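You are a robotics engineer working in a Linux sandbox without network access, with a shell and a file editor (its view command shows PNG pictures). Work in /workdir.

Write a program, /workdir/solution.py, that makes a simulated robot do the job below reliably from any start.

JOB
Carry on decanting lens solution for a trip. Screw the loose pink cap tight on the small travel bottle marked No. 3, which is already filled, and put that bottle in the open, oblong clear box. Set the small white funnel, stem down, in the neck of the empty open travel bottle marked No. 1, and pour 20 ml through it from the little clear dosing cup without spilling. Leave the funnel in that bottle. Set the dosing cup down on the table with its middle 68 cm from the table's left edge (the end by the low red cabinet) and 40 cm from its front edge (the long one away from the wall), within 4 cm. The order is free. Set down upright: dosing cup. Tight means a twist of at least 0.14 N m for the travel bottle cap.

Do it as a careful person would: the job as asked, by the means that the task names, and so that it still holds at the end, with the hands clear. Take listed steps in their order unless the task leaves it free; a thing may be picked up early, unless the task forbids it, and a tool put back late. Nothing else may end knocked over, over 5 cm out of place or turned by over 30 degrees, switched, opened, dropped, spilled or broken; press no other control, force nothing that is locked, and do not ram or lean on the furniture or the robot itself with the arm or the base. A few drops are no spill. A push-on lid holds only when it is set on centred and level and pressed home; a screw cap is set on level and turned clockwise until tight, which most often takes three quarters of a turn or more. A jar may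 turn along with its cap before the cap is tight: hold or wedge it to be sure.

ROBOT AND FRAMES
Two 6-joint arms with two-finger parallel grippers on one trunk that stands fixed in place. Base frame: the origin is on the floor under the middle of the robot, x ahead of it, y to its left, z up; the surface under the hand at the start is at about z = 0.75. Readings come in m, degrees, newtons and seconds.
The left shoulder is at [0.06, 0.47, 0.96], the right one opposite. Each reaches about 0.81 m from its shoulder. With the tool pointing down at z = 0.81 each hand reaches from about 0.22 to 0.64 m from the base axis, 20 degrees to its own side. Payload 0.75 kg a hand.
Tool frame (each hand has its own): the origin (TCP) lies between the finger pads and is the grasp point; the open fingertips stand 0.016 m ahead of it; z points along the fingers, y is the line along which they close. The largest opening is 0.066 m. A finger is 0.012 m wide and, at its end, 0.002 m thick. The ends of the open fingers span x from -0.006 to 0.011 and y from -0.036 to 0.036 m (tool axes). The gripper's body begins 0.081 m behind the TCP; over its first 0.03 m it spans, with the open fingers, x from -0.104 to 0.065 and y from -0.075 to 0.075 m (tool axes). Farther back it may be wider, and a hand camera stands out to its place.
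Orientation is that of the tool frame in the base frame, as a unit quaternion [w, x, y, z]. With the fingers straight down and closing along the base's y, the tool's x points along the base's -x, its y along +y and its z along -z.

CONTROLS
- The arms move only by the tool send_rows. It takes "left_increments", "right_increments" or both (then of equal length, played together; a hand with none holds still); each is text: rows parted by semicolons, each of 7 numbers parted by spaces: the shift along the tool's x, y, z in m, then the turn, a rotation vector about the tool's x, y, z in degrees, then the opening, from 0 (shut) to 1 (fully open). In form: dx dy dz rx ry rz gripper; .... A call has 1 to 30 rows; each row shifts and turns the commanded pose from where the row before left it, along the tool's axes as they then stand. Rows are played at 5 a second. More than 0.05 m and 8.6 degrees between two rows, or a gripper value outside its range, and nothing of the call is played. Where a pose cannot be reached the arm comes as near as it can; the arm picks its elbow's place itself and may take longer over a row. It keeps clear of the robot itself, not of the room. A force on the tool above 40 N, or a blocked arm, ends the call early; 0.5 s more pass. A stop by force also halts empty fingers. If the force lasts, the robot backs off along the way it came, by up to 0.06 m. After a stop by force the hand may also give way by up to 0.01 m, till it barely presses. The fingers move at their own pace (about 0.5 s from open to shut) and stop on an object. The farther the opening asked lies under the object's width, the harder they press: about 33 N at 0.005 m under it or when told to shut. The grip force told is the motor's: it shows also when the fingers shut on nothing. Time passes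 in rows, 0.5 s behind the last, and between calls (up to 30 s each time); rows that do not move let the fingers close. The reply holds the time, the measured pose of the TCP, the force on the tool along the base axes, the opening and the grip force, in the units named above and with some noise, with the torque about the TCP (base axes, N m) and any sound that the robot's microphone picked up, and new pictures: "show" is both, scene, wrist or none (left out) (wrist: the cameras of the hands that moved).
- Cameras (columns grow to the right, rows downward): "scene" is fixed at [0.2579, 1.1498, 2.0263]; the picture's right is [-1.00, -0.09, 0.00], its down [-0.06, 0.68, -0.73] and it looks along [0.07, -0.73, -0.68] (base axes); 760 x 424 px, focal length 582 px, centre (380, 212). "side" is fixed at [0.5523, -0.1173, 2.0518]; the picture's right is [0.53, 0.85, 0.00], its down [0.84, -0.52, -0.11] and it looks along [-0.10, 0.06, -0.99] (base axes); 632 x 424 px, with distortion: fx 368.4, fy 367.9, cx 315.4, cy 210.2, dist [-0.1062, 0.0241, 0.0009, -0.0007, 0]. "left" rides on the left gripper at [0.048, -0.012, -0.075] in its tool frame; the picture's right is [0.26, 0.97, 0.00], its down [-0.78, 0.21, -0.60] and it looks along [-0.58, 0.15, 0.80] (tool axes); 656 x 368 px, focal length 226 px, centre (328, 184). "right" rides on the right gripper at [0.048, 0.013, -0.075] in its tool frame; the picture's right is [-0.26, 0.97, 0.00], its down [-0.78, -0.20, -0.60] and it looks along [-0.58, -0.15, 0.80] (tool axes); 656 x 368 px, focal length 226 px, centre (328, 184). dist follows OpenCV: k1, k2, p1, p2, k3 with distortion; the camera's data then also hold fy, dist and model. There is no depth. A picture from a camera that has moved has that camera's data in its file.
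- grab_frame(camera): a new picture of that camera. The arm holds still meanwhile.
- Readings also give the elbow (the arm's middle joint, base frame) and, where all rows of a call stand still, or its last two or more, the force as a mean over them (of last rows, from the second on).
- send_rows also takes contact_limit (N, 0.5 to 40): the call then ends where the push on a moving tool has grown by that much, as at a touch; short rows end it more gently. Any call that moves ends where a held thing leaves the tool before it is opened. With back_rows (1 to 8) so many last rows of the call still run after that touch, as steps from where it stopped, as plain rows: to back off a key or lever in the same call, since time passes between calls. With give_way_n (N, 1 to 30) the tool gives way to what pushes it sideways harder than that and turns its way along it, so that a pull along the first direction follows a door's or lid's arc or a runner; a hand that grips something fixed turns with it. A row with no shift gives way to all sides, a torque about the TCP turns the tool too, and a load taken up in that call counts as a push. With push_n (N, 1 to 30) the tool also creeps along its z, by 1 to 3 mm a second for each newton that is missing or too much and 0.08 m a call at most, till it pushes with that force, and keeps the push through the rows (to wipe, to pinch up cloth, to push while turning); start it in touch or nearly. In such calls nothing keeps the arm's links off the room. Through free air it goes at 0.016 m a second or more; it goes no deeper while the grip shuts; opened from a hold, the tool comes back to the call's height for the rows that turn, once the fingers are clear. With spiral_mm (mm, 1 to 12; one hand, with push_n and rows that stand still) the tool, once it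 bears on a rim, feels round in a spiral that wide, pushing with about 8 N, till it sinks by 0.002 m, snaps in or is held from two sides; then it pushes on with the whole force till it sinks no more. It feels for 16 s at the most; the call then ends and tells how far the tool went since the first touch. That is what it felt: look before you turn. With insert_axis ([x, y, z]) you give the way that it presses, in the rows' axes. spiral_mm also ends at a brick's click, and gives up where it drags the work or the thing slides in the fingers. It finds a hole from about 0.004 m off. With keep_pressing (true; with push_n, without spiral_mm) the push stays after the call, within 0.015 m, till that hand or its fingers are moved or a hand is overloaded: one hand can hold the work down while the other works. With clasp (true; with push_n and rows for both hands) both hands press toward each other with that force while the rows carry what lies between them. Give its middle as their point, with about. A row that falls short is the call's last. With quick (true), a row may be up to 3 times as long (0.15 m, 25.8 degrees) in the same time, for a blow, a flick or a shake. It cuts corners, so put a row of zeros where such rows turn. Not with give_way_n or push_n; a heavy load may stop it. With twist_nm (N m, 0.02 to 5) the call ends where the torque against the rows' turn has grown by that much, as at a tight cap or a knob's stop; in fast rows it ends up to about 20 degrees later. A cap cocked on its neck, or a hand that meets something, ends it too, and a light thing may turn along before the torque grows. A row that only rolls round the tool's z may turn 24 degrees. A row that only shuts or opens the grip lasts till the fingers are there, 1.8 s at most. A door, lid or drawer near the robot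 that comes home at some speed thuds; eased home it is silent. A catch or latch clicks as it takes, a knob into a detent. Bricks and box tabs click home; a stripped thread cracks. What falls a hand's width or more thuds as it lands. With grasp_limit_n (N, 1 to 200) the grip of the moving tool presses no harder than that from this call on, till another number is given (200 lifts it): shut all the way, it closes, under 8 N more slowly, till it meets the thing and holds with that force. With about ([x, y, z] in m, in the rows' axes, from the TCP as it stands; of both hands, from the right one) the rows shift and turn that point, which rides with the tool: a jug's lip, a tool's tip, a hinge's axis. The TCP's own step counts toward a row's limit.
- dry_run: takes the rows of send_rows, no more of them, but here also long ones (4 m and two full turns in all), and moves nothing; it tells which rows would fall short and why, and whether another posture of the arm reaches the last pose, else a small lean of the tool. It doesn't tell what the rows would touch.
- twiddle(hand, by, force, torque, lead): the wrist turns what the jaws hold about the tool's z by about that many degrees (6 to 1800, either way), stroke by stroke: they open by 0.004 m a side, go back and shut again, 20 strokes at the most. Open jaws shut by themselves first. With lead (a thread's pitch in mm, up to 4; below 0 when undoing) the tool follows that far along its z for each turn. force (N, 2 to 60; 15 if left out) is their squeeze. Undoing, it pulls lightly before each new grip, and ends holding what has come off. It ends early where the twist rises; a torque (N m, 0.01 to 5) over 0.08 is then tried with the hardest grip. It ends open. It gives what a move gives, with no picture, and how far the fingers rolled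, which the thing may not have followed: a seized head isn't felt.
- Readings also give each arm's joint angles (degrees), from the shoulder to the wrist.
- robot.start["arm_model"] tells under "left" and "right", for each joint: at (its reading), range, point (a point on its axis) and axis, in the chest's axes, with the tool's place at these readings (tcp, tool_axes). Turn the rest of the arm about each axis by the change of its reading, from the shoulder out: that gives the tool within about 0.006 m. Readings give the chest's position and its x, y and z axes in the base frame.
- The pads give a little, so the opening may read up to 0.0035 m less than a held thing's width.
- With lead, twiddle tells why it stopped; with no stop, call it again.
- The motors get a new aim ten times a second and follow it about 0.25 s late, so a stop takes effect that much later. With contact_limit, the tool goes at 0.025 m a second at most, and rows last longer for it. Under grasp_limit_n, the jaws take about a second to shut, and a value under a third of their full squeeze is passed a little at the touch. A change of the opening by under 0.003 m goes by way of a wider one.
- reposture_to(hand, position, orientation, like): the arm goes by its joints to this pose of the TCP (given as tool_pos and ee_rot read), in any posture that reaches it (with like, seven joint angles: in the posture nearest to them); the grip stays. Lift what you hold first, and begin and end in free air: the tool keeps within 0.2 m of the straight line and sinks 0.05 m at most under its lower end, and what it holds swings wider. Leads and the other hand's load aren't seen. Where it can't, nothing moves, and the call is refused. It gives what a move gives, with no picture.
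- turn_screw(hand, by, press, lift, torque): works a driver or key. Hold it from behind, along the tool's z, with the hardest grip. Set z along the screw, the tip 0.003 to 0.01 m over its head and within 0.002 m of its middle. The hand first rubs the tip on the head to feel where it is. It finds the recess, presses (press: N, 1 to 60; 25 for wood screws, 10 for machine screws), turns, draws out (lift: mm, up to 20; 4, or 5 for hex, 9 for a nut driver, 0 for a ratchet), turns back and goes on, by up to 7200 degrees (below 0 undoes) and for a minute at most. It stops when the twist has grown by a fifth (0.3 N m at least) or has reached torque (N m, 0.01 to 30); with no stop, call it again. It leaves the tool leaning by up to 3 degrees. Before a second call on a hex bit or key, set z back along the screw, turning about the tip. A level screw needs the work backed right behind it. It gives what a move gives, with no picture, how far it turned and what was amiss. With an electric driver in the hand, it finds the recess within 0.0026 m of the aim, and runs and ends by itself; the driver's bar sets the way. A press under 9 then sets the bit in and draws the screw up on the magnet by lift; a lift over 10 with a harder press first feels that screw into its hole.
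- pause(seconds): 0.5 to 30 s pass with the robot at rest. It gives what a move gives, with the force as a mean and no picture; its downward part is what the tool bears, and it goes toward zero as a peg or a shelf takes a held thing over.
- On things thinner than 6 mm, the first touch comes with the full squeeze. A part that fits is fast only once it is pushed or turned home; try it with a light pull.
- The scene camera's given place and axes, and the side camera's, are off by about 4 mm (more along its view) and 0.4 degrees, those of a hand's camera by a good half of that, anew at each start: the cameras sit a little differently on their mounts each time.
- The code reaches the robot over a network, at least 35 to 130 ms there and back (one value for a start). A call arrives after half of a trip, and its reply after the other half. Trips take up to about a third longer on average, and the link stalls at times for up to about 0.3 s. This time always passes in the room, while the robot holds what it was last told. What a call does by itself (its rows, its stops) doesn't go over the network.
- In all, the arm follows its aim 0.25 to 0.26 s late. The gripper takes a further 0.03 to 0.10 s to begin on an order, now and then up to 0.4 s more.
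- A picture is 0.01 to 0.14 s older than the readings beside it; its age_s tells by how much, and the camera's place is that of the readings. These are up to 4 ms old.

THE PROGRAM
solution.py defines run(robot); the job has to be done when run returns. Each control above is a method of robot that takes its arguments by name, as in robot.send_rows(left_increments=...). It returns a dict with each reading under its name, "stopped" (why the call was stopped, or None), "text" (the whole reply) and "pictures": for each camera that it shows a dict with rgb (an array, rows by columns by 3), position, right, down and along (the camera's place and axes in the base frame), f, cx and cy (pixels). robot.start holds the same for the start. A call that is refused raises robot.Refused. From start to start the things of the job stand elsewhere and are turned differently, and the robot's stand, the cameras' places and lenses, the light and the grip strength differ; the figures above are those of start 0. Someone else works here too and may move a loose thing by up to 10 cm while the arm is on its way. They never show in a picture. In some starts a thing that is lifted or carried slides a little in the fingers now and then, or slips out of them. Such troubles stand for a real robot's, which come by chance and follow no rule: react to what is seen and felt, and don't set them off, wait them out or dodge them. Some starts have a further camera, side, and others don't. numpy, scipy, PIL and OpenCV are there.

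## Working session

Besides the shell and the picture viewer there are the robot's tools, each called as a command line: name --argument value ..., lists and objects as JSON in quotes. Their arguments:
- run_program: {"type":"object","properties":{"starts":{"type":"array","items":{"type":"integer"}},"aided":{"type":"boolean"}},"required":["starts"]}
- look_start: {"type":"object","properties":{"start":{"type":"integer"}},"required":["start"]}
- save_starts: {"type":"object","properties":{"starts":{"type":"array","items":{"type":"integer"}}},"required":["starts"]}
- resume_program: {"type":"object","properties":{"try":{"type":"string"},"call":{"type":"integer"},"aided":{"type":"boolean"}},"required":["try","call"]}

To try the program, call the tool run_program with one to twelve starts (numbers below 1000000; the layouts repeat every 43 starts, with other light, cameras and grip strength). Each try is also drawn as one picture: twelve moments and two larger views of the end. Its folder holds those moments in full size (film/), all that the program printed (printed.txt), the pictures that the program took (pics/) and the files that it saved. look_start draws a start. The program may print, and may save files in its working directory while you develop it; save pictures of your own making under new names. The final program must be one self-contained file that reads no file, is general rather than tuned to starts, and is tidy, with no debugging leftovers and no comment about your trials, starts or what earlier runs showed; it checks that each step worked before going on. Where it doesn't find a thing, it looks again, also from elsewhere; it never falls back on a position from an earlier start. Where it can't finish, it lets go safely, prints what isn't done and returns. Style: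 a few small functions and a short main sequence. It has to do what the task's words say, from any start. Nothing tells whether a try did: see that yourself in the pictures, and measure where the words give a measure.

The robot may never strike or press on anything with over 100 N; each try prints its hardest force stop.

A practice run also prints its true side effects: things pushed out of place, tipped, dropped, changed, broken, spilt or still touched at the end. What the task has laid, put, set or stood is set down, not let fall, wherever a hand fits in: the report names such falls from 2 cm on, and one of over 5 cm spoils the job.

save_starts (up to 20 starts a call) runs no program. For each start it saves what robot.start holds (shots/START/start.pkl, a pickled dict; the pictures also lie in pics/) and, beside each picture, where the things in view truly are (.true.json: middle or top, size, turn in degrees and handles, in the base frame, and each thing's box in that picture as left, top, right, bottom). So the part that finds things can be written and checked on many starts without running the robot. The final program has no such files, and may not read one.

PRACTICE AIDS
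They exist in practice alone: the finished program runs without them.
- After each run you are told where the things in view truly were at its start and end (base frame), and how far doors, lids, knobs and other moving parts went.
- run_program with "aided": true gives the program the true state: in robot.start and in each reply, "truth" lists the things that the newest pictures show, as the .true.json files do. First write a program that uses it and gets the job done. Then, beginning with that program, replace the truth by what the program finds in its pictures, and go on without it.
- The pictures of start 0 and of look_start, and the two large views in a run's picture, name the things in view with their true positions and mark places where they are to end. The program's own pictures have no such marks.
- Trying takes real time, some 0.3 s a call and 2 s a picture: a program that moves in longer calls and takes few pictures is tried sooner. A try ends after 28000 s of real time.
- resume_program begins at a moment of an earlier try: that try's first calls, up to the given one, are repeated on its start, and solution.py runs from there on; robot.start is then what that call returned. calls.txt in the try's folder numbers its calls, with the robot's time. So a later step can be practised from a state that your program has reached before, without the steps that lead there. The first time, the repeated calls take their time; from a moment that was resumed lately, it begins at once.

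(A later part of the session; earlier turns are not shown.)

```bash
cd /workdir; ls; wc -l src/*.py exp/*.py; cat src/a_head.py src/b_arm.py
```

```text
build.py
cal.py
cal2.py
crops.py
d2.py
dev.py
exp
lay.py
layouts.pkl
maps.pkl
moves.py
obs2.pkl
pics
plot.py
prof.py
q1.py
q2.py
q3.py
q4.py
runs
sheet.py
shots
sight18.pkl
solution.py
src
src_v0
src_v1
start0
state.py
summ.py
t1.py
t10.py
t11.py
t12.py
t13.py
t14.py
t15.py
t16.py
t17.py
t18.py
t19.py
t2.py
t20.py
t21.py
t3.py
t4.py
t5.py
t6.py
t7.py
t8.py
t9.py
tips.py
tplan.py
v
wood.py
    35 src/a_head.py
   286 src/b_arm.py
   247 src/c_vision.py
   142 src/d_world.py
   181 src/e_search.py
   119 src/f_handling.py
   173 src/g_job.py
    39 exp/arm1.py
     4 exp/common.py
    88 exp/devwrap.py
    26 exp/e1.py
    13 exp/e10.py
     6 exp/e11.py
    19 exp/e12.py
    20 exp/e13.py
    16 exp/e14.py
    18 exp/e2.py
    40 exp/e3.py
    12 exp/e4.py
    27 exp/e5.py
     8 exp/e6.py
    38 exp/e7.py
    15 exp/e8.py
    22 exp/e9.py
    76 exp/fit0.py
    54 exp/fit1.py
    61 exp/hooks.py
    17 exp/kin.py
    46 exp/lib0.py
    18 exp/score.py
     1 exp/state.py
  1867 total
"""Cap and pack the filled travel bottle, fill the empty one through the funnel, park the cup.

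The wood has almost no blue in it, so clear, white and pink things stand out in the blue
channel, and their outlines are fitted there. Every sighting also calibrates the joint
readings, so that the hands go where the cameras see things. Lengths are in m, angles in degrees.
"""
from collections import namedtuple
from copy import copy

import cv2
import numpy as np
from scipy.ndimage import map_coordinates
from scipy.optimize import least_squares, minimize
from scipy.spatial.transform import Rotation

TABLE = 0.75
SAFE = 0.125  # the height over the table from which on nothing is in the way
STAND = (0.175, 0.084)  # the front of the robot's stand, and its height over the table
UP = np.array([0.0, 0.0, 1.0])
ORIGIN = np.zeros(3)

# Outlines of the round things as (radius, height), from the foot up.
CAP = np.array([(12.8, 0), (12.8, 21.4), (12.3, 22)]) / 1000
CUP = np.array([(15.5, 0), (20.4, 41)]) / 1000
FUNNEL = np.array([(4.9, 0), (6, 24.8), (24.5, 51), (25.3, 56)]) / 1000
BOTTLE = np.array([(15.7, 0), (16.7, 2), (16.7, 52.4), (15.7, 55.2), (9.3, 61), (9.3, 79)]) / 1000
CAPPED = np.vstack([BOTTLE[:4], [0.0128, 0.058], CAP[1:] + [0, 0.063]])
FUNNELLED = np.vstack([BOTTLE, FUNNEL[2:] + [0, 0.052]])
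BOX_RIM, BOX_FLOOR = np.array([(81, 45, 61), (70, 35, 0)]) / 1000  # half length, half width, height


class Trouble(Exception):
    """A step did not work out."""


# ---------------------------------------------------------------- geometry

def about_y(degrees):
    c, s = np.cos(np.radians(degrees)), np.sin(np.radians(degrees))
    return np.array([[c, 0, s], [0, 1, 0], [-s, 0, c]])


def about_z(degrees):
    c, s = np.cos(np.radians(degrees)), np.sin(np.radians(degrees))
    return np.array([[c, -s, 0], [s, c, 0], [0, 0, 1]])


def unit(v):
    return v / np.linalg.norm(v, axis=-1, keepdims=True)


def apart(a, b):
    """The level distance between two places."""
    return float(np.hypot(a[0] - b[0], a[1] - b[1]))


def angle(a, b):
    return float(np.degrees(np.arccos(np.clip(unit(a) @ unit(b), -1, 1))))


def on_table(xy, height=0.0):
    return np.array([xy[0], xy[1], TABLE + height])


class Pose(namedtuple("Pose", "origin axes")):
    def place(self, local):
        return self.origin + np.asarray(local) @ self.axes.T

    def local(self, place):
        return (np.asarray(place) - self.origin) @ self.axes

    def then(self, other):
        return Pose(self.place(other.origin), self.axes @ other.axes)

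    def to(self, other):
        """The other pose as seen from this one."""
        return Pose(self.local(other.origin), self.axes.T @ other.axes)


def standing(foot, axis):
    """The pose of a round thing."""
    across = unit(np.cross(axis, [0.3, 0.9, 0.1]))
    return Pose(foot, np.transpose([across, np.cross(axis, across), axis]))


def given_camera(picture):
    return Pose(np.array(picture["position"]), np.transpose([picture[k] for k in ("right", "down", "along")]))


# ---------------------------------------------------------------- arms

UPPER_ARM, FOREARM, HAND = np.array([0.06, 0.0, 0.3]), 0.3, 0.1997
JOINT_LOW = np.array([-170, -100, 32, -170, -100, -172])
JOINT_HIGH = np.array([170, 67, 172, 170, 120, 172])
JOINT_DOUBT = np.array([1.2, 1.5, 1.5, 3.5, 2.5, 3.0])  # how far the readings may be off
LEAD_RISING = np.array([0.07, -0.25, 0.05, 0, 0.1, 0])  # how far a joint's aim has to lead it
LEAD_FALLING = np.array([-0.07, -1.6, -0.7, 0, -0.3, 0])

Load = namedtuple("Load", "thing foot up")  # a held thing, with its foot and axis in tool axes


def leaning(tilt, roll=0.0):
    """The vertical in the axes of a tool that leans outward from straight down and is rolled."""
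    return (about_y(180 - tilt) @ about_z(roll))[2]


class Arm:
    """One arm. Its joints are heading, shoulder, elbow, forearm roll, wrist and tool roll."""

    def __init__(self, robot, side, readings):
        self.robot, self.side, self.readings = robot, side, readings
        self.shoulder = np.array([0.06, 0.47 if side == "left" else -0.47, 0.96])
        self.offsets = np.zeros(6)  # true joint angles less their readings
        self.camera = self.read_pose().to(given_camera(readings["pictures"][side]))  # in tool axes
        self.aim, self.synced = self.joints(), False
        self.up, self.roll, self.opening, self.load = -UP, None, 1.0, None

    def read(self, name):
        return self.readings[f"{self.side}_{name}"]

    def chain(self, q):
        fore = about_z(q[0]) @ about_y(q[1] + q[2])
        axes = fore @ about_z(q[3]) @ about_y(q[4]) @ about_z(q[5])
        elbow = self.shoulder + about_z(q[0]) @ about_y(q[1]) @ UPPER_ARM
        return Pose(elbow + FOREARM * fore[:, 2] + HAND * axes[:, 2], axes)

    def read_pose(self):
        axes = Rotation.from_quat(np.roll(self.read("ee_rot"), -1)).as_matrix()
        return Pose(np.array(self.read("tool_pos")), axes)

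    def joints(self):
        """The joint readings, sharpened with the finer reading of the tool's place."""
        q = np.delete(self.read("joint angles"), 2) * ([-1, 1, 1, -1, 1, -1] if self.side == "left" else 1)
        at = self.chain(q).origin
        slopes = np.array([self.chain(q + step).origin - at for step in np.eye(6)]).T
        return q + np.linalg.lstsq(slopes, self.read("tool_pos") - at, rcond=None)[0]

    def pose(self):
        """Where the tool truly is."""
        return self.chain(self.joints() + self.offsets)

    def posture(self, place, up, point=ORIGIN, roll=None):
        """Joint readings that bring a point of the tool to a place with its direction `up` vertical.

        With `roll` the last joint is set and the forearm levels the tool. Without it the forearm
        stays unrolled, which lets the wrist pass through straight. None if it is out of reach.
        """
        tilt = angle(up, -UP)
        if roll is None and tilt < 12:
            roll = self.aim[5]
        q = np.zeros(6)
        q[0] = np.degrees(np.arctan2(*(place - self.shoulder)[1::-1]))
        q[5] = np.degrees(np.arctan2(up[1], -up[0])) if roll is None else roll
        axes = about_z(q[0]) @ about_y(180 - tilt) @ about_z(q[5])
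        wrist = place - axes @ (point + HAND * UP) - self.shoulder
        if np.linalg.norm(wrist) > 0.615:
            return None
        span = min(np.linalg.norm(wrist), 0.595)
        bend = np.degrees(np.arccos(span / 0.606))
        q[1:3] = angle(wrist, UP) - bend - 11, 2 * bend + 11
        q[4] = 180 - tilt - q[1] - q[2]
        free = [0, 1, 2, 4, 5] if roll is None else [0, 1, 2, 3, 4]

        def miss(q):
            tool = self.chain(q + self.offsets)
            return np.r_[tool.place(point) - place, 0.2 * (tool.axes @ up - UP)]

        for _ in range(12):
            error = miss(q)
            if np.linalg.norm(error) < 1e-5:
                return q if np.all((JOINT_LOW < q) & (q < JOINT_HIGH)) else None
            slopes = np.array([miss(q + 0.01 * np.eye(6)[j]) - error for j in free]).T / 0.01
            q[free] -= np.clip(np.linalg.lstsq(slopes, error, rcond=None)[0], -15, 15)
        return None

    def call(self, control, **arguments):
        reply = getattr(self.robot, control)(**arguments)
        self.readings.update(reply)
        if reply["stopped"] or "short" in reply["text"] or {"push_n", "twist_nm"} & set(arguments):
            self.aim, self.synced = self.joints(), False
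            self.roll = None if self.roll is None else self.aim[5]
        return reply

    def rows(self, steps, **options):
        """Play steps given as shift and turn in tool axes."""
        text = "; ".join(" ".join(f"{v:.6f}" for v in (*step, self.opening)) for step in steps)
        return self.call("send_rows", **{f"{self.side}_increments": text}, **options)

    def sync(self):
        """Make the robot's own aim known again by naming it outright."""
        goal = self.aim * [1, 1, 1, abs(self.aim[3]) > 1.5, 1, 1]
        tool = self.chain(goal)
        like = np.insert(goal * ([-1, 1, 1, -1, 1, -1] if self.side == "left" else 1), 2, 0)
        self.call("reposture_to", hand=self.side, position=tool.origin.tolist(), like=like.tolist(),
                  orientation=np.roll(Rotation.from_matrix(tool.axes).as_quat(), 1).tolist())
        self.aim, self.synced = goal, True

    def step(self, start, end):
        """The row that leads from one posture to another."""
        step = self.chain(start).to(self.chain(end))
        return np.r_[step.origin, Rotation.from_matrix(step.axes).as_rotvec(degrees=True)]

    def follow(self, aims, speed):
        """Lead the aim through joint positions, starting and ending softly."""
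        aims = np.vstack([self.aim, *(np.linspace(p, q, 2 + int(np.abs(p - q).max() / 8))[1:]
                                      for p, q in zip([self.aim, *aims], aims))])
        lengths = [max(*np.linalg.norm(self.step(p, q).reshape(2, 3), axis=1) * [1, 0.0065], 0.006 * np.abs(p - q).max())
                   for p, q in zip(aims, aims[1:])]
        marks = np.r_[0, np.cumsum(np.add(lengths, 1e-6))]
        ends = np.linspace(0, marks[-1], 2 + int(marks[-1] / (3.8 * speed)))
        for start, end in zip(ends, ends[1:]):
            t = np.linspace(0, 1, 2 + int(1.5 * (end - start) / (0.2 * speed)))[1:]
            steps = []
            for mark in start + (end - start) * t * t * (3 - 2 * t):
                q = np.array([np.interp(mark, marks, column) for column in aims.T])
                if abs(q[4]) < 2 and mark < marks[-1]:
                    q[4] = np.copysign(2, q[4])  # the robot's own solver sticks at a straight wrist
                steps.append(self.step(self.aim, q))
                self.aim = q
            reply = self.rows(steps + [np.zeros(6)])
            if reply["stopped"] or "short" in reply["text"]:
                raise Trouble(f"the {self.side} arm was held up: {reply['stopped'] or 'out of reach'}")

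    def glide(self, postures, speed=0.15):
        """Go through postures, aiming as far ahead of each joint as its friction needs."""
        if not self.synced:
            self.sync()
        now = self.joints()
        lag, aims = self.aim - now, []
        for goal in postures:
            lag = np.where(goal > now + 0.05, np.maximum(lag, LEAD_RISING), lag)
            lag = np.where(goal < now - 0.05, np.minimum(lag, LEAD_FALLING), lag)
            aims.append(goal + lag * [1, 1, 1, 0, 1, 0])
            now = goal
        self.follow(aims, speed)

    def reach(self, place, up, point=ORIGIN, roll=None):
        posture = self.posture(place, up, point, roll)
        if posture is None:
            raise Trouble(f"the {self.side} arm cannot reach {np.round(place, 2)}")
        return posture

    def go(self, place, up, point=ORIGIN, roll=None, speed=0.15, within=np.inf):
        """Bring a point of the tool to a place along a straight line, and correct what is left."""
        goal, start = self.reach(place, up, point, roll), self.pose().place(point)
        count = int(np.linalg.norm(place - start) / 0.03) + 1
        alike = angle(up, self.up) < 5 and (roll is None) == (self.roll is None)
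        way = [self.posture(start + t * (place - start), unit(self.up + t * (up - self.up)), point,
                            None if roll is None else self.aim[5] + t * (roll - self.aim[5]))
               for t in np.arange(1, count) / count if alike]
        self.up, self.roll = up, roll
        self.glide([q for q in way if q is not None] + [goal], speed)
        for _ in range(4):
            if np.linalg.norm((self.pose().place(point) - place) * [1, 1, 0.6]) > within:
                self.glide([goal], speed)

    def move(self, place, point=ORIGIN, **manner):
        """Go to a place without turning the hand."""
        self.go(place, self.up, point, self.roll, **manner)

    def carry(self, foot, **manner):
        """Bring the load's foot to a place, with the load upright."""
        self.go(foot, self.load.up, self.load.foot, self.roll, **manner)

    def load_foot(self):
        return self.pose().place(self.load.foot)

    def hang(self, up):
        """How far the fingers or their load hang below the TCP."""
        return max(0.02, -self.load.foot @ up if self.load else 0)

    def rise(self):
        shortfall = TABLE + SAFE + self.hang(self.up) - self.pose().origin[2]
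        if shortfall > 0.008:
            self.move(self.pose().origin + shortfall * UP, speed=0.1)

    def travel(self, place, up, point=ORIGIN, roll=None):
        """Go to a place by way of the safe height."""
        self.rise()
        shortfall = TABLE + SAFE + self.hang(up) + point @ up - place[2]
        self.go(place + max(shortfall, 0) * UP, up, point, roll, speed=0.12 if self.load else 0.2)
        if shortfall > 0:
            self.move(place, point, speed=0.1)

    def nudge(self, shift):
        """Shift the load a little. This is the finest move, as long as the joints keep their directions."""
        start, end = (self.reach(self.load_foot() + t * shift, self.load.up, self.load.foot, self.roll) for t in (0, 1))
        self.follow([self.aim + end - start], 0.03)

    def home_in(self, foot):
        """Sink in small steps till the load's foot is right at a place."""
        for _ in range(3):
            for height in (0.018, 0.013):
                self.carry(foot + height * UP, speed=0.04)
            for _ in range(12):
                miss = foot - self.load_foot()
                if miss[2] < -0.001:
                    self.nudge(np.r_[0.6 * miss[:2], max(miss[2], -0.0025)])
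            if apart(self.load_foot(), foot) < 0.0008:
                break

    def park(self):
        wrist = self.shoulder + [0.27, 0, 0.26]
        if not self.synced or apart(self.pose().place(-HAND * UP), wrist) > 0.02:
            self.travel(wrist, self.load.up if self.load else -UP, -HAND * UP, self.roll if self.load else 0)

    def view(self):
        picture = self.rows([np.zeros(6)], show="wrist")["pictures"][self.side]
        return View(picture, self.pose().then(self.camera))

    def grip(self, width, force=None):
        """Open the fingers to a width, or shut them with a force."""
        self.opening = min(width / 0.066, 1.0)
        self.rows([np.zeros(6)] * (8 if force else 3), **({"grasp_limit_n": force} if force else {}))

    def balls(self, gap):
        """The hand as balls in tool axes: x, y, z and radius."""
        finger = np.linspace([0.003, gap / 2 + 0.001, 0.009, 0.008], [0, gap / 2 + 0.012, -0.065, 0.024], 6)
        rail = [[x, y, -0.1, 0.024] for x in (-0.015, 0.015) for y in np.linspace(-0.055, 0.055, 5)]
        return np.vstack([finger, finger * [1, -1, 1, 1], rail, [*self.camera.origin, 0.015],
                          [-0.08, 0, -0.11, 0.035], [0, 0, -0.15, 0.04], [0, 0, -0.2, 0.04]])
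```

```bash
cd /workdir; cat src/c_vision.py src/d_world.py
```

```text
# ---------------------------------------------------------------- pictures

EDGE_BLOOM = 0.4  # pixels by which blur widens a bright thing
FINGERTIPS = np.array([[0.0083, -0.0335, 0.016], [0.0080, 0.0335, 0.016]])  # their inner corners

Fit = namedtuple("Fit", "foot axis score")


class View:
    """A picture with its camera and the maps that outlines are fitted to."""

    def __init__(self, picture, camera=None):
        self.picture, self.camera = picture, camera or given_camera(picture)
        self.focal = np.array([picture["f"], picture.get("fy", picture["f"])])
        self.centre = np.array([picture["cx"], picture["cy"]]) - 0.5
        self.dist = picture.get("dist", (0, 0))
        rgb = picture["rgb"].astype(np.float32)
        red, green, blue = cv2.split(cv2.GaussianBlur(rgb, (0, 0), 1.2))
        self.wood = (blue < 0.45 * red) & (green < 0.75 * red) & (green > 0.4 * red) & (red > 35)
        level = np.percentile(red[self.wood], 70) if self.wood.sum() > 500 else 150
        self.rgb = rgb * np.float32(150 / level)
        pink = (blue > 0.95 * green) & (green < 0.8 * red) & (blue > 0.5 * red) & (red - green > 0.05 * level)
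        self.pink = pink.astype(np.float32)
        dark = ((red - blue < 0.12 * level) & (red < 0.42 * level) & ~pink).astype(np.uint8)
        dark = cv2.dilate(cv2.morphologyEx(dark, cv2.MORPH_OPEN, np.ones((7, 7))), np.ones((7, 7)))
        self.free = np.pad(1 - dark[2:-2, 2:-2], 2).astype(np.float32)  # not hidden by the robot
        self.grey = np.clip((np.minimum(blue, green - 0.2 * red) / (red + 1) - 0.36) / 0.12, -1, 1) * self.free
        self.shade_with(self.rgb[..., 2])

    def shade_with(self, shade):
        """Choose the map in which things are brighter than the wood."""
        self.shade = cv2.GaussianBlur(shade, (0, 0), 0.6)
        slope = np.dstack(np.gradient(np.log(cv2.GaussianBlur(self.shade, (0, 0), 0.7) + 15))[::-1])
        self.slope = slope * (self.free / np.sqrt((slope ** 2).sum(2) + 0.05 ** 2))[..., None]
        return self

    def pinkness(self):
        """This view for the pink cap, which has little blue in it when the hand shades it."""
        return copy(self).shade_with(np.maximum(2 * (self.rgb[..., 2] - self.rgb[..., 1]) + 150, 0))

    def stretch(self, x):
        r2 = (x * x).sum(-1, keepdims=True)
        return 1 + self.dist[0] * r2 + self.dist[1] * r2 * r2

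    def project(self, places):
        x = self.camera.local(places)
        x = x[..., :2] / np.maximum(x[..., 2:], 1e-3)
        return x * self.stretch(x) * self.focal + self.centre

    def ray(self, pixels):
        seen = x = (np.asarray(pixels) - self.centre) / self.focal
        for _ in range(5):
            x = seen / self.stretch(x)
        return unit(np.concatenate([x, np.ones_like(x[..., :1])], -1) @ self.camera.axes.T)

    def at_height(self, pixels, z):
        rays = self.ray(pixels)
        return self.camera.origin + rays * (z - self.camera.origin[2]) / rays[..., 2:]

    def hide(self, shape, foot, axis):
        """Leave out what lies behind a round thing."""
        turns = np.linspace(0, 2 * np.pi, 24)
        rings = [standing(foot, axis).place(np.c_[np.cos(turns), np.sin(turns), np.ones(24)] * [r + 0.001, r + 0.001, z])
                 for r, z in shape]
        for pair in zip(rings, rings[1:]):
            cv2.fillConvexPoly(self.free, cv2.convexHull(self.project(np.vstack(pair)).astype(np.int32)), 0)
        self.slope, self.grey = self.slope * self.free[..., None], self.grey * self.free


def sample(image, pixels):
    return map_coordinates(image, np.moveaxis(pixels, -1, 0)[::-1], order=1, mode="nearest")


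def silhouette(shape, eye):
    """Points and outward normals of a round shape's outline as seen from an eye, in its own axes."""
    sides = np.diff(shape, axis=0)
    slants = np.r_[-np.pi / 2, np.arctan2(-sides[:, 0], sides[:, 1]), np.pi / 2]
    parts, around = [], np.linspace(0, 2 * np.pi, 72, endpoint=False)
    for (r, z), low, high in zip(shape, slants, slants[1:]):
        slant = np.arctan((r - eye[0] * np.cos(around) - eye[1] * np.sin(around)) / (eye[2] - z + 1e-9))
        parts.append(np.stack(np.broadcast_arrays(r, z, around, slant), 1)[(low <= slant) & (slant <= high)])
    for corner, side, slant in zip(shape, sides, slants[1:]):
        count = 1 + int(np.linalg.norm(side) / 0.0015)
        r, z = (corner + side * (np.arange(count)[:, None] + 0.5) / count).T
        cosine = (r + np.tan(slant) * (z - eye[2])) / (np.hypot(*eye[:2]) + 1e-9)
        for sign in (1, -1):
            turn = np.arctan2(eye[1], eye[0]) + sign * np.arccos(np.clip(cosine, -1, 1))
            parts.append(np.stack(np.broadcast_arrays(r, z, turn, slant), 1)[np.abs(cosine) < 1])
    r, z, turn, slant = np.vstack(parts).T
    points = np.c_[r * np.cos(turn), r * np.sin(turn), z]
    normals = np.c_[np.cos(slant) * np.cos(turn), np.cos(slant) * np.sin(turn), np.sin(slant)]
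    levels = np.r_[shape[:, 1], np.linspace(0, shape[-1, 1], 30)]
    along = (levels - eye[2]) / (points[:, 2:] - eye[2] + 1e-9)
    passing = np.hypot(*(eye[i] + along * (points[:, i:i + 1] - eye[i]) for i in (0, 1)))
    outer = (passing - np.interp(levels, shape[:, 1], shape[:, 0])).min(1) > -2e-4
    return points[outer], normals[outer]


def outline(view, shape, foot, axis):
    """The outline of a thing in a view: places, pixels and the pixels' outward normals."""
    body = standing(foot, axis)
    points, normals = silhouette(shape, body.local(view.camera.origin))
    places = body.place(points)
    pixels = view.project(places)
    keep = np.unique(np.round(pixels / 1.5), axis=0, return_index=True)[1]
    return places[keep], pixels[keep], unit((normals @ body.axes.T @ view.camera.axes)[keep, :2])


def slide(view, shape, foot, axis, span):
    """Shift an outline across the view, at three distances, to where the edges suit it best."""
    fits = []
    sight = foot + axis * shape[:, 1].mean() - view.camera.origin
    for scale in (0.94, 1.0, 1.06):
        tried = foot + sight * (scale - 1)
        _, pixels, normals = outline(view, shape, tried, axis)
        pixel_size = scale * max(sight @ view.camera.axes[:, 2], 0.03) / view.focal[0]
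        reach = 1 + int(span / pixel_size)
        inside = np.all((pixels > -reach) & (pixels < np.add(view.shade.shape[::-1], reach - 1)), axis=1)
        slope = np.pad(view.slope, ((2 * reach,) * 2, (2 * reach,) * 2, (0, 0)))
        votes = np.zeros((2 * reach + 1,) * 2)
        for (u, v), normal in zip(np.round(pixels[inside]).astype(int) + reach, normals[inside]):
            votes -= slope[v:v + 2 * reach + 1, u:u + 2 * reach + 1] @ normal
        shift = np.array(np.unravel_index(votes.argmax(), votes.shape)[::-1]) - reach
        fits.append(Fit(tried + view.camera.axes[:, :2] @ shift * pixel_size, axis, votes.max() / len(pixels)))
    return max(fits, key=lambda fit: fit.score)


def nearest_edges(view, pixels, normals, reach):
    """How far outward of each outline pixel the edge lies, and how clear it is (0 to 1)."""
    steps = np.arange(-reach - 2, reach + 2.01, 0.25)
    shade = sample(view.shade, pixels[:, None] + steps[:, None] * normals[:, None])
    fall, steps = shade[:, :-6] - shade[:, 6:], steps[3:-3]
    clear = np.tanh(fall / (shade[:, 6:] + 15) / 0.6) * np.exp(-0.5 * (steps / reach) ** 2)
    clear *= (fall >= np.roll(fall, 1, 1)) & (fall >= np.roll(fall, -1, 1))
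    return steps[clear.argmax(1)] - EDGE_BLOOM, np.clip(clear.max(1), 0, 1) * sample(view.free, pixels)


def snap(view, shape, foot, axis, lean):
    """Draw an outline onto the nearest edges; its axis may change by about `lean` degrees."""
    turned = np.zeros(3)
    stiffness = 2 / np.r_[[0.02] * 3, [np.radians(lean)] * 3]
    for reach in (4, 3, 2, 2, 1.5, 1.5):
        places, pixels, normals = outline(view, shape, foot, axis)
        gaps, clear = nearest_edges(view, pixels, normals, reach)
        middle = foot + axis * shape[:, 1].mean()
        nudges = [*np.eye(3), *(np.cross(e, places - middle) for e in np.eye(3))]
        slopes = np.array([((view.project(places + 1e-5 * n) - pixels) * normals).sum(1) for n in nudges]).T / 1e-5
        change = np.zeros(6)
        for _ in range(5):
            weights = np.sqrt(clear / (1 + ((gaps - slopes @ change) / (0.3 * reach)) ** 2))
            change = np.linalg.lstsq(np.vstack([slopes * weights[:, None], np.diag(stiffness)]),
                                     np.r_[gaps * weights, stiffness * np.r_[ORIGIN, -turned]], rcond=None)[0]
        turned += change[3:]
        axis = Rotation.from_rotvec(change[3:]).apply(axis)
        foot = middle + change[:3] - axis * shape[:, 1].mean()
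    seen = max(sample(view.free, pixels).sum(), 0.5 * len(pixels))
    return Fit(foot, axis, (clear * np.exp(-0.5 * (gaps - slopes @ change) ** 2)).sum() / seen)


def locate(view, shape, foot, axis=UP, span=0.02, lean=2.0):
    """Fit a thing that is within about `span` of where it is expected."""
    for width in (span, 0.004):
        foot = slide(view, shape, foot, axis, width).foot
    return snap(view, shape, foot, axis, lean)


def score_spots(view, shape, spots):
    """How well a standing shape suits the edges at each of many spots, and how much of it is in view."""
    scores, seen = np.zeros((2, len(spots)))
    toward = (view.camera.origin - spots) @ [1, 1j, 0]
    rings = np.round(np.abs(toward) / 0.05)
    maps = np.dstack([view.slope, view.free])
    for ring in np.unique(rings):
        these = rings == ring
        points, normals = silhouette(shape, np.array([0.05 * ring, 0, view.camera.origin[2] - TABLE]))
        keep = np.unique(np.round(points / 0.004), axis=0, return_index=True)[1]
        turn = np.exp(1j * np.angle(toward[these]))[:, None]
        points, normals = (np.stack(np.broadcast_arrays((turn * (v @ [1, 1j, 0])).real, (turn * (v @ [1, 1j, 0])).imag,
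                                                        v[:, 2]), -1) for v in (points[keep], normals[keep]))
        pixels = view.project(spots[these, None] + points).astype(np.float32)
        found = cv2.remap(maps, pixels, None, cv2.INTER_LINEAR)
        scores[these] = -(found[..., :2] * unit(normals @ view.camera.axes[:, :2])).sum(2).mean(1)
        seen[these] = found[..., 2].mean(1)
    return scores, seen


def foot_colour(view, colour, shape, fit):
    """The median of a colour map over the lowest part of a fitted thing."""
    across = unit(np.cross(fit.axis, view.camera.origin - fit.foot))
    heights, turns = np.mgrid[0.004:0.012:5j, -0.7:0.7:7j][..., None]
    around = np.cos(turns) * np.cross(across, fit.axis) + np.sin(turns) * across
    return np.median(sample(colour, view.project(fit.foot + heights * fit.axis + 0.9 * shape[0, 0] * around)))


def box_score(view, box):
    """How grey it is within the outline of the box (x, y, yaw), and how little so around it."""
    ring = np.c_[np.cos(np.arange(40) * np.pi / 20), np.sin(np.arange(40) * np.pi / 20), np.ones(40)]
    ring = np.sign(ring) * np.abs(ring) ** 0.35
    corners = Pose(on_table(box), about_z(box[2])).place(np.vstack([ring * BOX_RIM, ring * BOX_FLOOR]))
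    hull = cv2.convexHull(view.project(corners).astype(np.float32))[:, 0]
    hull = np.vstack([hull, hull[0]])
    way = np.r_[0, np.cumsum(np.linalg.norm(np.diff(hull, axis=0), axis=1))]
    edge = np.transpose([np.interp(np.linspace(0, way[-1], 80), way, column) for column in hull.T])
    inner, outer = (sample(view.grey, edge.mean(0) + np.multiply.outer(sizes, edge - edge.mean(0))).mean()
                    for sizes in ([0.6, 0.8, 0.9, 0.96], [1.04, 1.1, 1.2]))
    return (inner - outer) / 2


def fit_box(view, xy):
    """The x, y and yaw of the box near a place, and the score of that fit."""
    shifts = np.mgrid[-0.04:0.04:5j, -0.04:0.04:5j, 0:160:9j].reshape(3, -1).T
    guess = max(shifts + [*xy[:2], 0], key=lambda box: box_score(view, box))
    best = minimize(lambda box: -box_score(view, box), guess, method="Nelder-Mead",
                    options=dict(initial_simplex=guess + np.vstack([ORIGIN, np.diag([0.01, 0.01, 10])]), maxfev=120))
    return best.x, -best.fun


def wood_end(view, lines):
    """The place where the wood ends on lines that lead off the table side by side, or None."""
    pixels = view.project(lines)
    seen = sample(view.free, pixels)
    wood = (2 * sample(view.wood.astype(np.float32), pixels) - 1) * seen
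    end = np.cumsum(wood.sum(0)).argmax()
    before, after = wood[:, max(end - 8, 0):end + 1].mean(1), wood[:, end:end + 9].mean(1)
    return lines[0, end] if 8 <= end < lines.shape[1] - 8 and np.mean(before - after > 1.2) > 0.3 else None


def fingertip_pixels(pictures, side):
    """The inner corners of the open fingertips: they stay dark while the background changes."""
    red = np.max([picture["rgb"][..., 0] for picture in pictures], axis=0).astype(np.float32)
    red = red if side == "left" else red[:, ::-1]
    corners = []
    for corner, outward in (((234, 96), (1, -1)), ((382, 134), (-0.3, -1))):
        patch = cv2.resize(red[corner[1]:corner[1] + 40, corner[0]:corner[0] + 40], None, fx=4, fy=4)
        dark = np.argwhere(patch < np.percentile(patch, [4, 60]).mean())[:, ::-1] / 4 - 0.375 + corner
        corners.append(dark[np.argmax(dark @ outward)])
    return np.array(corners) if side == "left" else np.array(corners)[::-1] * [-1, 1] + [red.shape[1] - 1, 0]


def seat_camera(arm, pictures):
    """Shift a hand's camera to where it sees the open fingertips in their true place."""
    rays = View(pictures[0], arm.camera).ray(fingertip_pixels(pictures, arm.side))
    tips = FINGERTIPS if arm.side == "left" else FINGERTIPS[::-1] * [1, -1, 1]
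    across = np.eye(3) - rays[:, :, None] * rays[:, None]
    shift = np.linalg.solve(across.sum(0) + 0.03 * np.eye(3), np.einsum("nij,nj->i", across, tips - arm.camera.origin))
    if np.linalg.norm(shift) < 0.006:
        arm.camera = Pose(arm.camera.origin + shift, arm.camera.axes)
# ---------------------------------------------------------------- what is where

SURE_FIT, FAIR_FIT = 0.5, 0.33  # scores that tell a thing from others, and that tell it is still there
GRID = np.stack(np.meshgrid(np.arange(0.19, 0.78, 0.003), np.arange(-0.56, 0.45, 0.003), TABLE, indexing="ij"), -1)[:, :, 0]

Sighting = namedtuple("Sighting", "arm joints mark seen")


class Mark:
    """A spot on the table where a thing has stood still."""

    def __init__(self, xy):
        self.guess = self.xy = np.array(xy[:2])


class Thing:
    """A round thing, gripped at the height `waist`. Its foot is None unless it is known to stand there."""

    def __init__(self, name, shape, waist):
        self.name, self.shape, self.waist = name, shape, waist
        self.height, self.width = shape[-1, 1], 2 * shape[:, 0].max()
        self.opening = min(self.width + 0.024, 0.066)
        self.foot = self.mark = None

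    def stand(self, xy):
        self.foot, self.mark = on_table(xy), Mark(xy)

    def at(self, height):
        return self.foot + height * UP


class World:
    """The arms, the things, and all sightings, from which the errors of the joint readings are reckoned."""

    def __init__(self, robot):
        self.robot = robot
        readings = dict(robot.start)
        self.left, self.right = self.arms = [Arm(robot, side, readings) for side in ("left", "right")]
        self.cap, self.full, self.empty, self.funnel, self.cup = self.things = [
            Thing("the pink cap", CAP, 0.021), Thing("bottle No. 3", BOTTLE, 0.046), Thing("bottle No. 1", BOTTLE, 0.046),
            Thing("the funnel", FUNNEL, 0.053), Thing("the dosing cup", CUP, 0.025)]
        self.capped = Thing("the capped bottle", CAPPED, 0.078)
        self.funnelled = Thing("the bottle with the funnel", FUNNELLED, 0.046)
        self.box = self.bare = self.corner = None
        self.sightings = []

    def join(self, part, bottle, whole):
        """From now on, a bottle and the part on it are one thing."""
        self.things = [whole] + [thing for thing in self.things if thing not in (part, bottle)]
        whole.foot, whole.mark = bottle.foot, bottle.mark

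    def missing(self):
        held = [arm.load.thing for arm in self.arms if arm.load]
        return [thing for thing in self.things if thing.foot is None and thing not in held]

    def need(self, *things):
        names = [thing.name for thing in self.missing() if thing in things] + ["the box"] * (self.box is None)
        if names:
            raise Trouble(f"cannot find {' and '.join(names)}")

    def use(self, arm):
        """Give an arm the room over the table."""
        (self.right if arm is self.left else self.left).park()
        return arm

    def nearest_arms(self, place):
        return sorted(self.arms, key=lambda arm: apart(arm.shoulder, place))

    def posts(self, *but):
        """All that stands on the table but some things, as upright cylinders: x, y, radius and height."""
        posts = [(*thing.foot[:2], thing.width / 2, thing.height)
                 for thing in self.things if thing.foot is not None and thing not in but]
        if self.box is not None and "box" not in but:
            posts += [(*self.box[:2] + t * about_z(self.box[2])[:2, 0], 0.052, BOX_RIM[2]) for t in (-0.04, 0, 0.04)]
        return np.reshape(posts, (-1, 4))

    def gap(self, places, *but):
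        """The level distance from places to whatever stands nearest."""
        posts = self.posts(*but)
        return (np.linalg.norm(places[..., None, :2] - posts[:, :2], axis=-1) - posts[:, 2]).min(-1, initial=1)

    def room(self, arm, posture, opening, *but):
        """How far the hand keeps from the things and the robot's stand in a posture."""
        if posture is None:
            return -1
        balls, posts = arm.balls(opening), self.posts(*but)
        true, read = (arm.chain(q).place(balls[:, :3]) - TABLE * UP for q in (posture + arm.offsets, posture))
        read -= 0.01  # the robot keeps this much farther from its stand, going by its readings
        beside = np.c_[np.linalg.norm(true[:, None, :2] - posts[:, :2], axis=2) - posts[:, 2],
                       np.minimum(true, read)[:, 0] - STAND[0]]
        above = np.c_[true[:, 2:] - posts[:, 3], np.minimum(true, read)[:, 2] - STAND[1]]
        return (np.hypot(beside.clip(0), above.clip(0)) - balls[:, 3:]).min()

    def calibrate(self):
        marks = list({sighting.mark: None for sighting in self.sightings})

        def errors(x):
            offsets, spots = dict(zip(self.arms, x[:12].reshape(2, 6))), dict(zip(marks, x[12:].reshape(-1, 2)))
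            found = [x[:12] / np.tile(JOINT_DOUBT, 2), *((spots[mark] - mark.guess) / 0.03 for mark in marks)]
            for arm, joints, mark, (middle, height) in self.sightings:
                camera = arm.chain(joints + offsets[arm]).then(arm.camera)
                miss, far = camera.local(on_table(spots[mark], height)) - middle, np.linalg.norm(middle)
                deep = unit(middle) * (miss @ unit(middle))
                miss = (miss - deep) / (0.0007 + 0.003 * far) + deep / (0.001 + 0.05 * far ** 2)
                found.append(miss / (1 + miss @ miss / 9) ** 0.35)
            return np.concatenate(found)

        x = np.concatenate([self.left.offsets, self.right.offsets, *(mark.xy for mark in marks)])
        x = least_squares(errors, x, x_scale="jac", max_nfev=8).x
        self.left.offsets, self.right.offsets = x[:12].reshape(2, 6)
        for mark, xy in zip(marks, x[12:].reshape(-1, 2)):
            mark.xy = xy

    def sight(self, arm, view, thing, fit):
        """Take in a fit of a standing thing; its top in this latest sighting says where it is."""
        height = thing.shape[:, 1].mean()
        middle, top = view.camera.local(fit.foot + np.outer([height, thing.height], fit.axis))
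        self.sightings.append(Sighting(arm, arm.joints(), thing.mark, (middle, height)))
        self.calibrate()
        camera = arm.pose().then(arm.camera)
        ray = camera.axes @ top
        ray *= (1 + (TABLE + thing.height - camera.origin[2]) / ray[2]) / 2
        thing.foot = camera.origin + ray - thing.height * UP

    def suits(self, view, thing, fit):
        """Whether a fit is fair, stands on a free part of the table and has the thing's colour."""
        foot = view.at_height(view.project(fit.foot), TABLE)
        pink = foot_colour(view, view.pink, thing.shape, fit) > 0.5
        return (fit.score > FAIR_FIT and abs(fit.foot[2] - TABLE) < 0.035 and pink == (thing is self.cap)
                and self.gap(foot, thing, "box") > 0.005)

    def sees(self, arm, thing, view, span=0.006):
        """Whether a hand's view has a thing about where it was. If so, its place is renewed."""
        fits = (locate(view, thing.shape, thing.foot, span=width) for width in {0.006, span} if view)
        fit = max((fit for fit in fits if self.suits(view, thing, fit)), key=lambda fit: fit.score, default=None)
        if fit:
            self.sight(arm, view, thing, fit)
        return bool(fit)

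    def confirm(self, arm, thing, view):
        if not self.sees(arm, thing, view):
            raise Trouble(f"{thing.name} is not where it should be")
```

```bash
cd /workdir; cat src/e_search.py src/f_handling.py
```

```text
# ---------------------------------------------------------------- searching

def check_load(arm):
    """Make sure that the hand still has its load and see how it sits. Returns the view past it."""
    thing, foot, up = arm.load
    view, tool = arm.view(), arm.pose()
    if arm.read("finger_gap") < 0.5 * thing.width - 0.004:
        arm.load = None
        raise Trouble(f"{thing.name} is not in the hand")
    seen = view.pinkness() if thing.shape is CAP else view
    fit = snap(seen, thing.shape, tool.place(foot), tool.axes @ up, 4)
    slipped = max((locate(seen, thing.shape, tool.place(about_y(swing) @ foot), tool.axes @ about_y(swing) @ up, 0.008, 6)
                   for swing in (0, -12, 12, -24, 24)), key=lambda fit: fit.score)
    trust = np.clip((fit.score - FAIR_FIT) / 0.3, 0, 1)
    if slipped.score > max(fit.score + 0.15, FAIR_FIT):
        fit, trust = slipped, 1
    arm.load = Load(thing, foot + trust * (tool.local(fit.foot) - foot), unit(up + trust * (fit.axis @ tool.axes - up)))
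    view.hide(thing.shape, tool.place(arm.load.foot), tool.axes @ arm.load.up)
    return view


def look_at(world, arm, place, tilt=35, roll=0, far=0.0):
    """A hand's view of a place, past its upright load if it has one. None if the arm cannot get there."""
    bearings = [(leaning(lean, roll), None if lean else roll) for lean in range(tilt, 56 if tilt else 1, 10)]
    for up, roll in [(arm.load.up, arm.roll)] if arm.load else bearings:
        distance = max(far, (TABLE + SAFE + arm.hang(up) - place[2]) / -up[2])
        point = np.array([0, 0.35 * distance + 0.025 if arm.load else 0, distance])
        if arm.posture(place, up, point, roll) is not None:
            world.use(arm).travel(place, up, point, roll)
            return check_load(arm) if arm.load else arm.view()
    return None


def fixed_views(world):
    for arm in world.arms:
        arm.park()
    return [View(world.robot.grab_frame(camera=camera)["pictures"][camera])
            for camera in ("scene", "side") if camera in world.robot.start["pictures"]]


def survey(world, turn):
    """Views of the whole work place from the fixed cameras and, in each turn differently, from the hands."""
    views = fixed_views(world)
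    for arm, side in zip(world.arms, (1, -1)):
        own = [look_at(world, arm, on_table((x - 0.03 * turn, side * (y - 0.05 * turn))), 25 - 5 * turn, far=0.3)
               for x, y in ((0.45, 0.3), (0.33, 0.1), (0.55, 0.07))]
        if all(own) and not world.sightings:
            seat_camera(arm, [view.picture for view in own])
        views += filter(None, own)
    return views


def likeness(views, shape):
    """A map of how well a standing shape suits all views, each of which may be off by a little."""
    votes, weights = np.zeros((2, *GRID.shape[:2]))
    for view in views:
        inside = sample(view.free, view.project(GRID + shape[:, 1].mean() * UP)) > 0.5
        scores, seen = np.zeros((2, *inside.shape))
        scores[inside], seen[inside] = score_spots(view, shape, GRID[inside])
        votes += cv2.dilate(scores, cv2.getStructuringElement(cv2.MORPH_ELLIPSE, (13, 13))) * seen ** 2
        weights += seen ** 3
    return cv2.GaussianBlur(votes / (weights + 0.7), (0, 0), 2)


def greyness(views, height):
    """A map of how grey the table looks at a height: -1 for bare wood."""
    pixels = [view.project(GRID + height * UP) for view in views]
    return (sum(sample(view.grey, p) for view, p in zip(views, pixels))
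            / (sum(sample(view.free, p) for view, p in zip(views, pixels)) + 0.3))


def peak(scores, radius):
    """The best place on a map, which is then struck off it."""
    place = GRID.reshape(-1, 3)[scores.argmax()]
    scores[np.linalg.norm(GRID - place, axis=2) < radius] = -np.inf
    return place


def sees_box(world, arm, place):
    """Whether a hand finds the box near a place. If so, its place is renewed."""
    view = look_at(world, arm, on_table(place), 25, far=0.3)
    box, score = fit_box(view, place) if view else (None, 0)
    if score > 0.55:
        world.box = box
    return score > 0.55


def find_box(world, views):
    grey = greyness(views, 0.03)
    scores = cv2.GaussianBlur(grey, (0, 0), 12) - 0.5 * cv2.GaussianBlur(grey, (0, 0), 30)
    for _ in range(4):
        place = peak(scores, 0.1)
        if any(sees_box(world, arm, place) for arm in world.nearest_arms(place)):
            return


def is_filled(view, thing, fit):
    """The wood shows through an empty bottle's foot, but not through a filled one's."""
    return foot_colour(view, view.grey, thing.shape, fit) > -0.4


def recognise(world, arm, place, wanted):
    """Look at a place from close by, and take note if one of the wanted things stands there."""
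    view = look_at(world, arm, place + 0.025 * UP)
    twins = {world.full, world.empty} if {world.full, world.empty} <= set(wanted) else ()
    for span in (0.015, 0.035) if view else ():
        fits = [(locate(view, thing.shape, place, span=span, lean=3), thing) for thing in wanted]
        for fit, thing in sorted(fits, key=lambda pair: -pair[0].score):
            mistaken = thing in twins and is_filled(view, thing, fit) != (thing is world.full)
            if fit.score > SURE_FIT and world.suits(view, thing, fit) and not mistaken:
                thing.stand(fit.foot)
                world.sight(arm, view, thing, fit)
                return True
    return False


def find_missing(world):
    """Search, with other views in each turn, till the box and all things are recognised."""
    for turn in range(3):
        if not world.missing() and world.box is not None:
            return
        views = survey(world, turn)
        world.bare = greyness(views, 0) < -0.3
        if world.box is None:
            find_box(world, views)
        maps = {thing: likeness(views, thing.shape) for thing in world.missing()}
        for _ in range(len(maps) + 3):
            wanted = world.missing()
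            if wanted:
                scores = np.where(world.gap(GRID) > 0.015, np.max([maps[thing] for thing in wanted], axis=0), -1)
                place = peak(scores, 0.025)
                for scores_of_one in maps.values():
                    scores_of_one[np.isinf(scores)] = -1
                any(recognise(world, arm, place, wanted) for arm in world.nearest_arms(place))


def regroup(world):
    """After a mishap: get the hands clear, see what is still in its place and search for the rest."""
    for arm in world.arms:
        arm.rise()
        if arm.load and arm.read("finger_gap") < 0.5 * arm.load.thing.width - 0.004:
            arm.load = None
        if not arm.load:
            arm.grip(0.066)
    for thing in world.things:
        if thing.foot is not None and not any(world.sees(arm, thing, look_at(world, arm, thing.at(0.025)))
                                              for arm in world.nearest_arms(thing.foot)):
            thing.foot = None
    if world.box is not None and not any(sees_box(world, arm, world.box) for arm in world.nearest_arms(world.box)):
        world.box = None
    find_missing(world)


def measure_edge(world, arm, middle, outward):
    """Where the table ends in a direction, seen by a hand or else by a fixed camera."""
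    lines = (on_table(middle) + np.multiply.outer(np.arange(-0.12, 0.12, 0.01), np.cross(outward, UP))[:, None]
             + np.multiply.outer(np.arange(-0.2, 0.2, 0.004), outward))
    for tilt, far in ((15, 0.3), (25, 0.38), (None, None)):
        for view in filter(None, [look_at(world, arm, on_table(middle), tilt, far=far)] if tilt else fixed_views(world)):
            end = wood_end(view, lines)
            if end is not None:
                return end
    raise Trouble("cannot find the table's edges")


def take_stock(world):
    """Find everything, show each arm the things from several sides, and measure the table."""
    find_missing(world)
    world.need(*world.things)
    for arm in world.arms:
        near = sorted(world.things, key=lambda thing: apart(thing.foot, arm.shoulder))
        for middle, tilt, roll in [(near[0], 0, -90), (near[0], 0, 90), *((thing, 25, 0) for thing in near[1:4])]:
            view = look_at(world, arm, middle.at(0.025), tilt, roll)
            for thing in world.things:
                if view and apart(thing.foot, middle.foot) < 0.22 and sample(view.free, view.project([thing.foot]))[0]:
                    world.sees(arm, thing, view, span=0.025)
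    for thing in world.things:
        thing.foot = on_table(thing.mark.xy)
    front = measure_edge(world, world.right, (0.18, -0.8), np.array([-1, 0, 0]))
    left = measure_edge(world, world.left, (0.5, 0.45), np.array([0, 1, 0]))
    world.corner = np.array([front[0], left[1]])
# ---------------------------------------------------------------- handling

APPROACH = 0.07  # the last stretch to a thing, along the fingers
STILL = np.zeros(6)

Grip = namedtuple("Grip", "arm up roll")


def grips(arms, tilts):
    """Ways to hold a thing: leaning outward by one of some tilts, or straight down at any roll."""
    return [Grip(arm, leaning(tilt), roll) for tilt in tilts for arm in arms
            for roll in ((None,) if tilt else (0, -40, 40, -80, 80, -120, 120))]


def sideways_grips(arms, tilts):
    """Ways to hold a thing with the hand leaning to the left or the right."""
    return [Grip(arm, leaning(tilt), roll) for roll in (-45, 45, -80, 80, -115, 115) for tilt in tilts for arm in arms]


def workable(world, grip, thing, foot, *but):
    """Whether a hand has the reach and the room to take a thing from a place or to put it there."""
    arm, up, roll = grip
    stations = [(on_table(foot, SAFE + thing.waist + 0.025), 0)] + [(foot + thing.waist * UP, t * APPROACH) for t in (0, 0.5, 1)]
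    return all(world.room(arm, arm.posture(place, up, back * UP, roll), thing.opening, thing, *but) > 0.005
               for place, back in stations)


def first_workable(world, choice, thing, foot, *but):
    return next((grip for grip in choice if workable(world, grip, thing, foot, *but)), None)


def free_spot(world, thing, near, usable):
    """The nearest bare spot of the table that is usable, even if it is missed by a little."""
    bare = cv2.erode(world.bare.astype(np.uint8), np.ones((19, 19)), borderValue=0) > 0
    spots = GRID[::5, ::5][(bare & (world.gap(GRID, thing) > thing.width / 2 + 0.03))[::5, ::5]]
    for spot in sorted(spots, key=lambda spot: apart(spot, near)):
        if all(usable(spot + about_z(turn) @ [0.01, 0, 0]) for turn in (0, 90, 180, 270)):
            return spot
    raise Trouble(f"there is no room for {thing.name}")


def pick(world, grip, thing):
    arm, up, roll = grip
    world.confirm(arm, thing, look_at(world, arm, thing.at(thing.height / 2), 25))
    arm.travel(thing.at(thing.waist), up, APPROACH * UP, roll)
    world.confirm(arm, thing, arm.view())
    arm.grip(thing.opening)
    arm.move(thing.at(thing.waist), 0.03 * UP, speed=0.06)
    arm.move(thing.at(thing.waist), 0.002 * UP, speed=0.04, within=0.0015)
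    arm.load, thing.foot = Load(thing, arm.pose().local(thing.foot) * [1, 0, 1], up), None
    for force in (7, 200):
        arm.grip(0, force)
    arm.rise()
    check_load(arm)


def release(arm):
    """Open the fingers and draw them back the way they came."""
    arm.grip(arm.load.thing.opening)
    arm.load = None
    arm.move(arm.pose().origin, APPROACH * UP, speed=0.06)
    arm.grip(0.066)


def set_down(world, arm, foot):
    world.use(arm).travel(foot + 0.025 * UP, arm.load.up, arm.load.foot, arm.roll)
    check_load(arm)
    for height, speed in ((0.008, 0.05), (-0.002, 0.025)):
        arm.carry(foot + height * UP, speed=speed)
    arm.load.thing.stand(foot)
    release(arm)


def put_aside(world, arm, usable=lambda spot: True):
    """Stand the load on the nearest usable spot."""
    thing, held = arm.load.thing, Grip(arm, arm.load.up, arm.roll)
    spot = free_spot(world, thing, arm.pose().origin, lambda spot: workable(world, held, thing, spot) and usable(spot))
    set_down(world, arm, spot)
    world.confirm(arm, thing, arm.view())


def shift(world, thing, usable):
    """Move a thing to the nearest usable spot, unless it stands on one."""
    world.need(thing)
    for arm in world.arms:
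        if arm.load and (arm.load.thing is thing or not usable(thing.foot)):
            put_aside(world, arm, usable if arm.load.thing is thing else lambda spot: True)
    if not usable(thing.foot):
        arms = world.nearest_arms(thing.foot)
        choice = [grip for grip in grips(arms, (25, 15, 35, 0, 45)) + sideways_grips(arms, (25,))
                  if workable(world, grip, thing, thing.foot)]
        spot = free_spot(world, thing, thing.foot, lambda spot: usable(spot) and first_workable(world, choice, thing, spot))
        grip = first_workable(world, choice, thing, spot)
        pick(world, grip, thing)
        set_down(world, grip.arm, spot)
        world.confirm(grip.arm, thing, grip.arm.view())


def take(world, thing, choice, serves=lambda grip: True):
    """Get a thing into a hand, with one of a choice of grips that serves for what comes next."""
    for arm in world.arms:
        if arm.load and arm.load.thing is not thing:
            put_aside(world, arm)
    for arm in world.arms:
        if arm.load and serves(Grip(arm, arm.load.up, arm.roll)):
            return arm
    choice = list(filter(serves, choice))
    shift(world, thing, lambda spot: first_workable(world, choice, thing, spot))
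    grip = first_workable(world, choice, thing, thing.foot)
    if not grip:
        raise Trouble(f"there is no way to grip {thing.name}")
    pick(world, grip, thing)
    return grip.arm


def hover(world, arm, target, height):
    """Bring the load over a target, and see just where both are."""
    world.use(arm).carry(target.at(height), speed=0.12)
    world.confirm(arm, target, check_load(arm))
```

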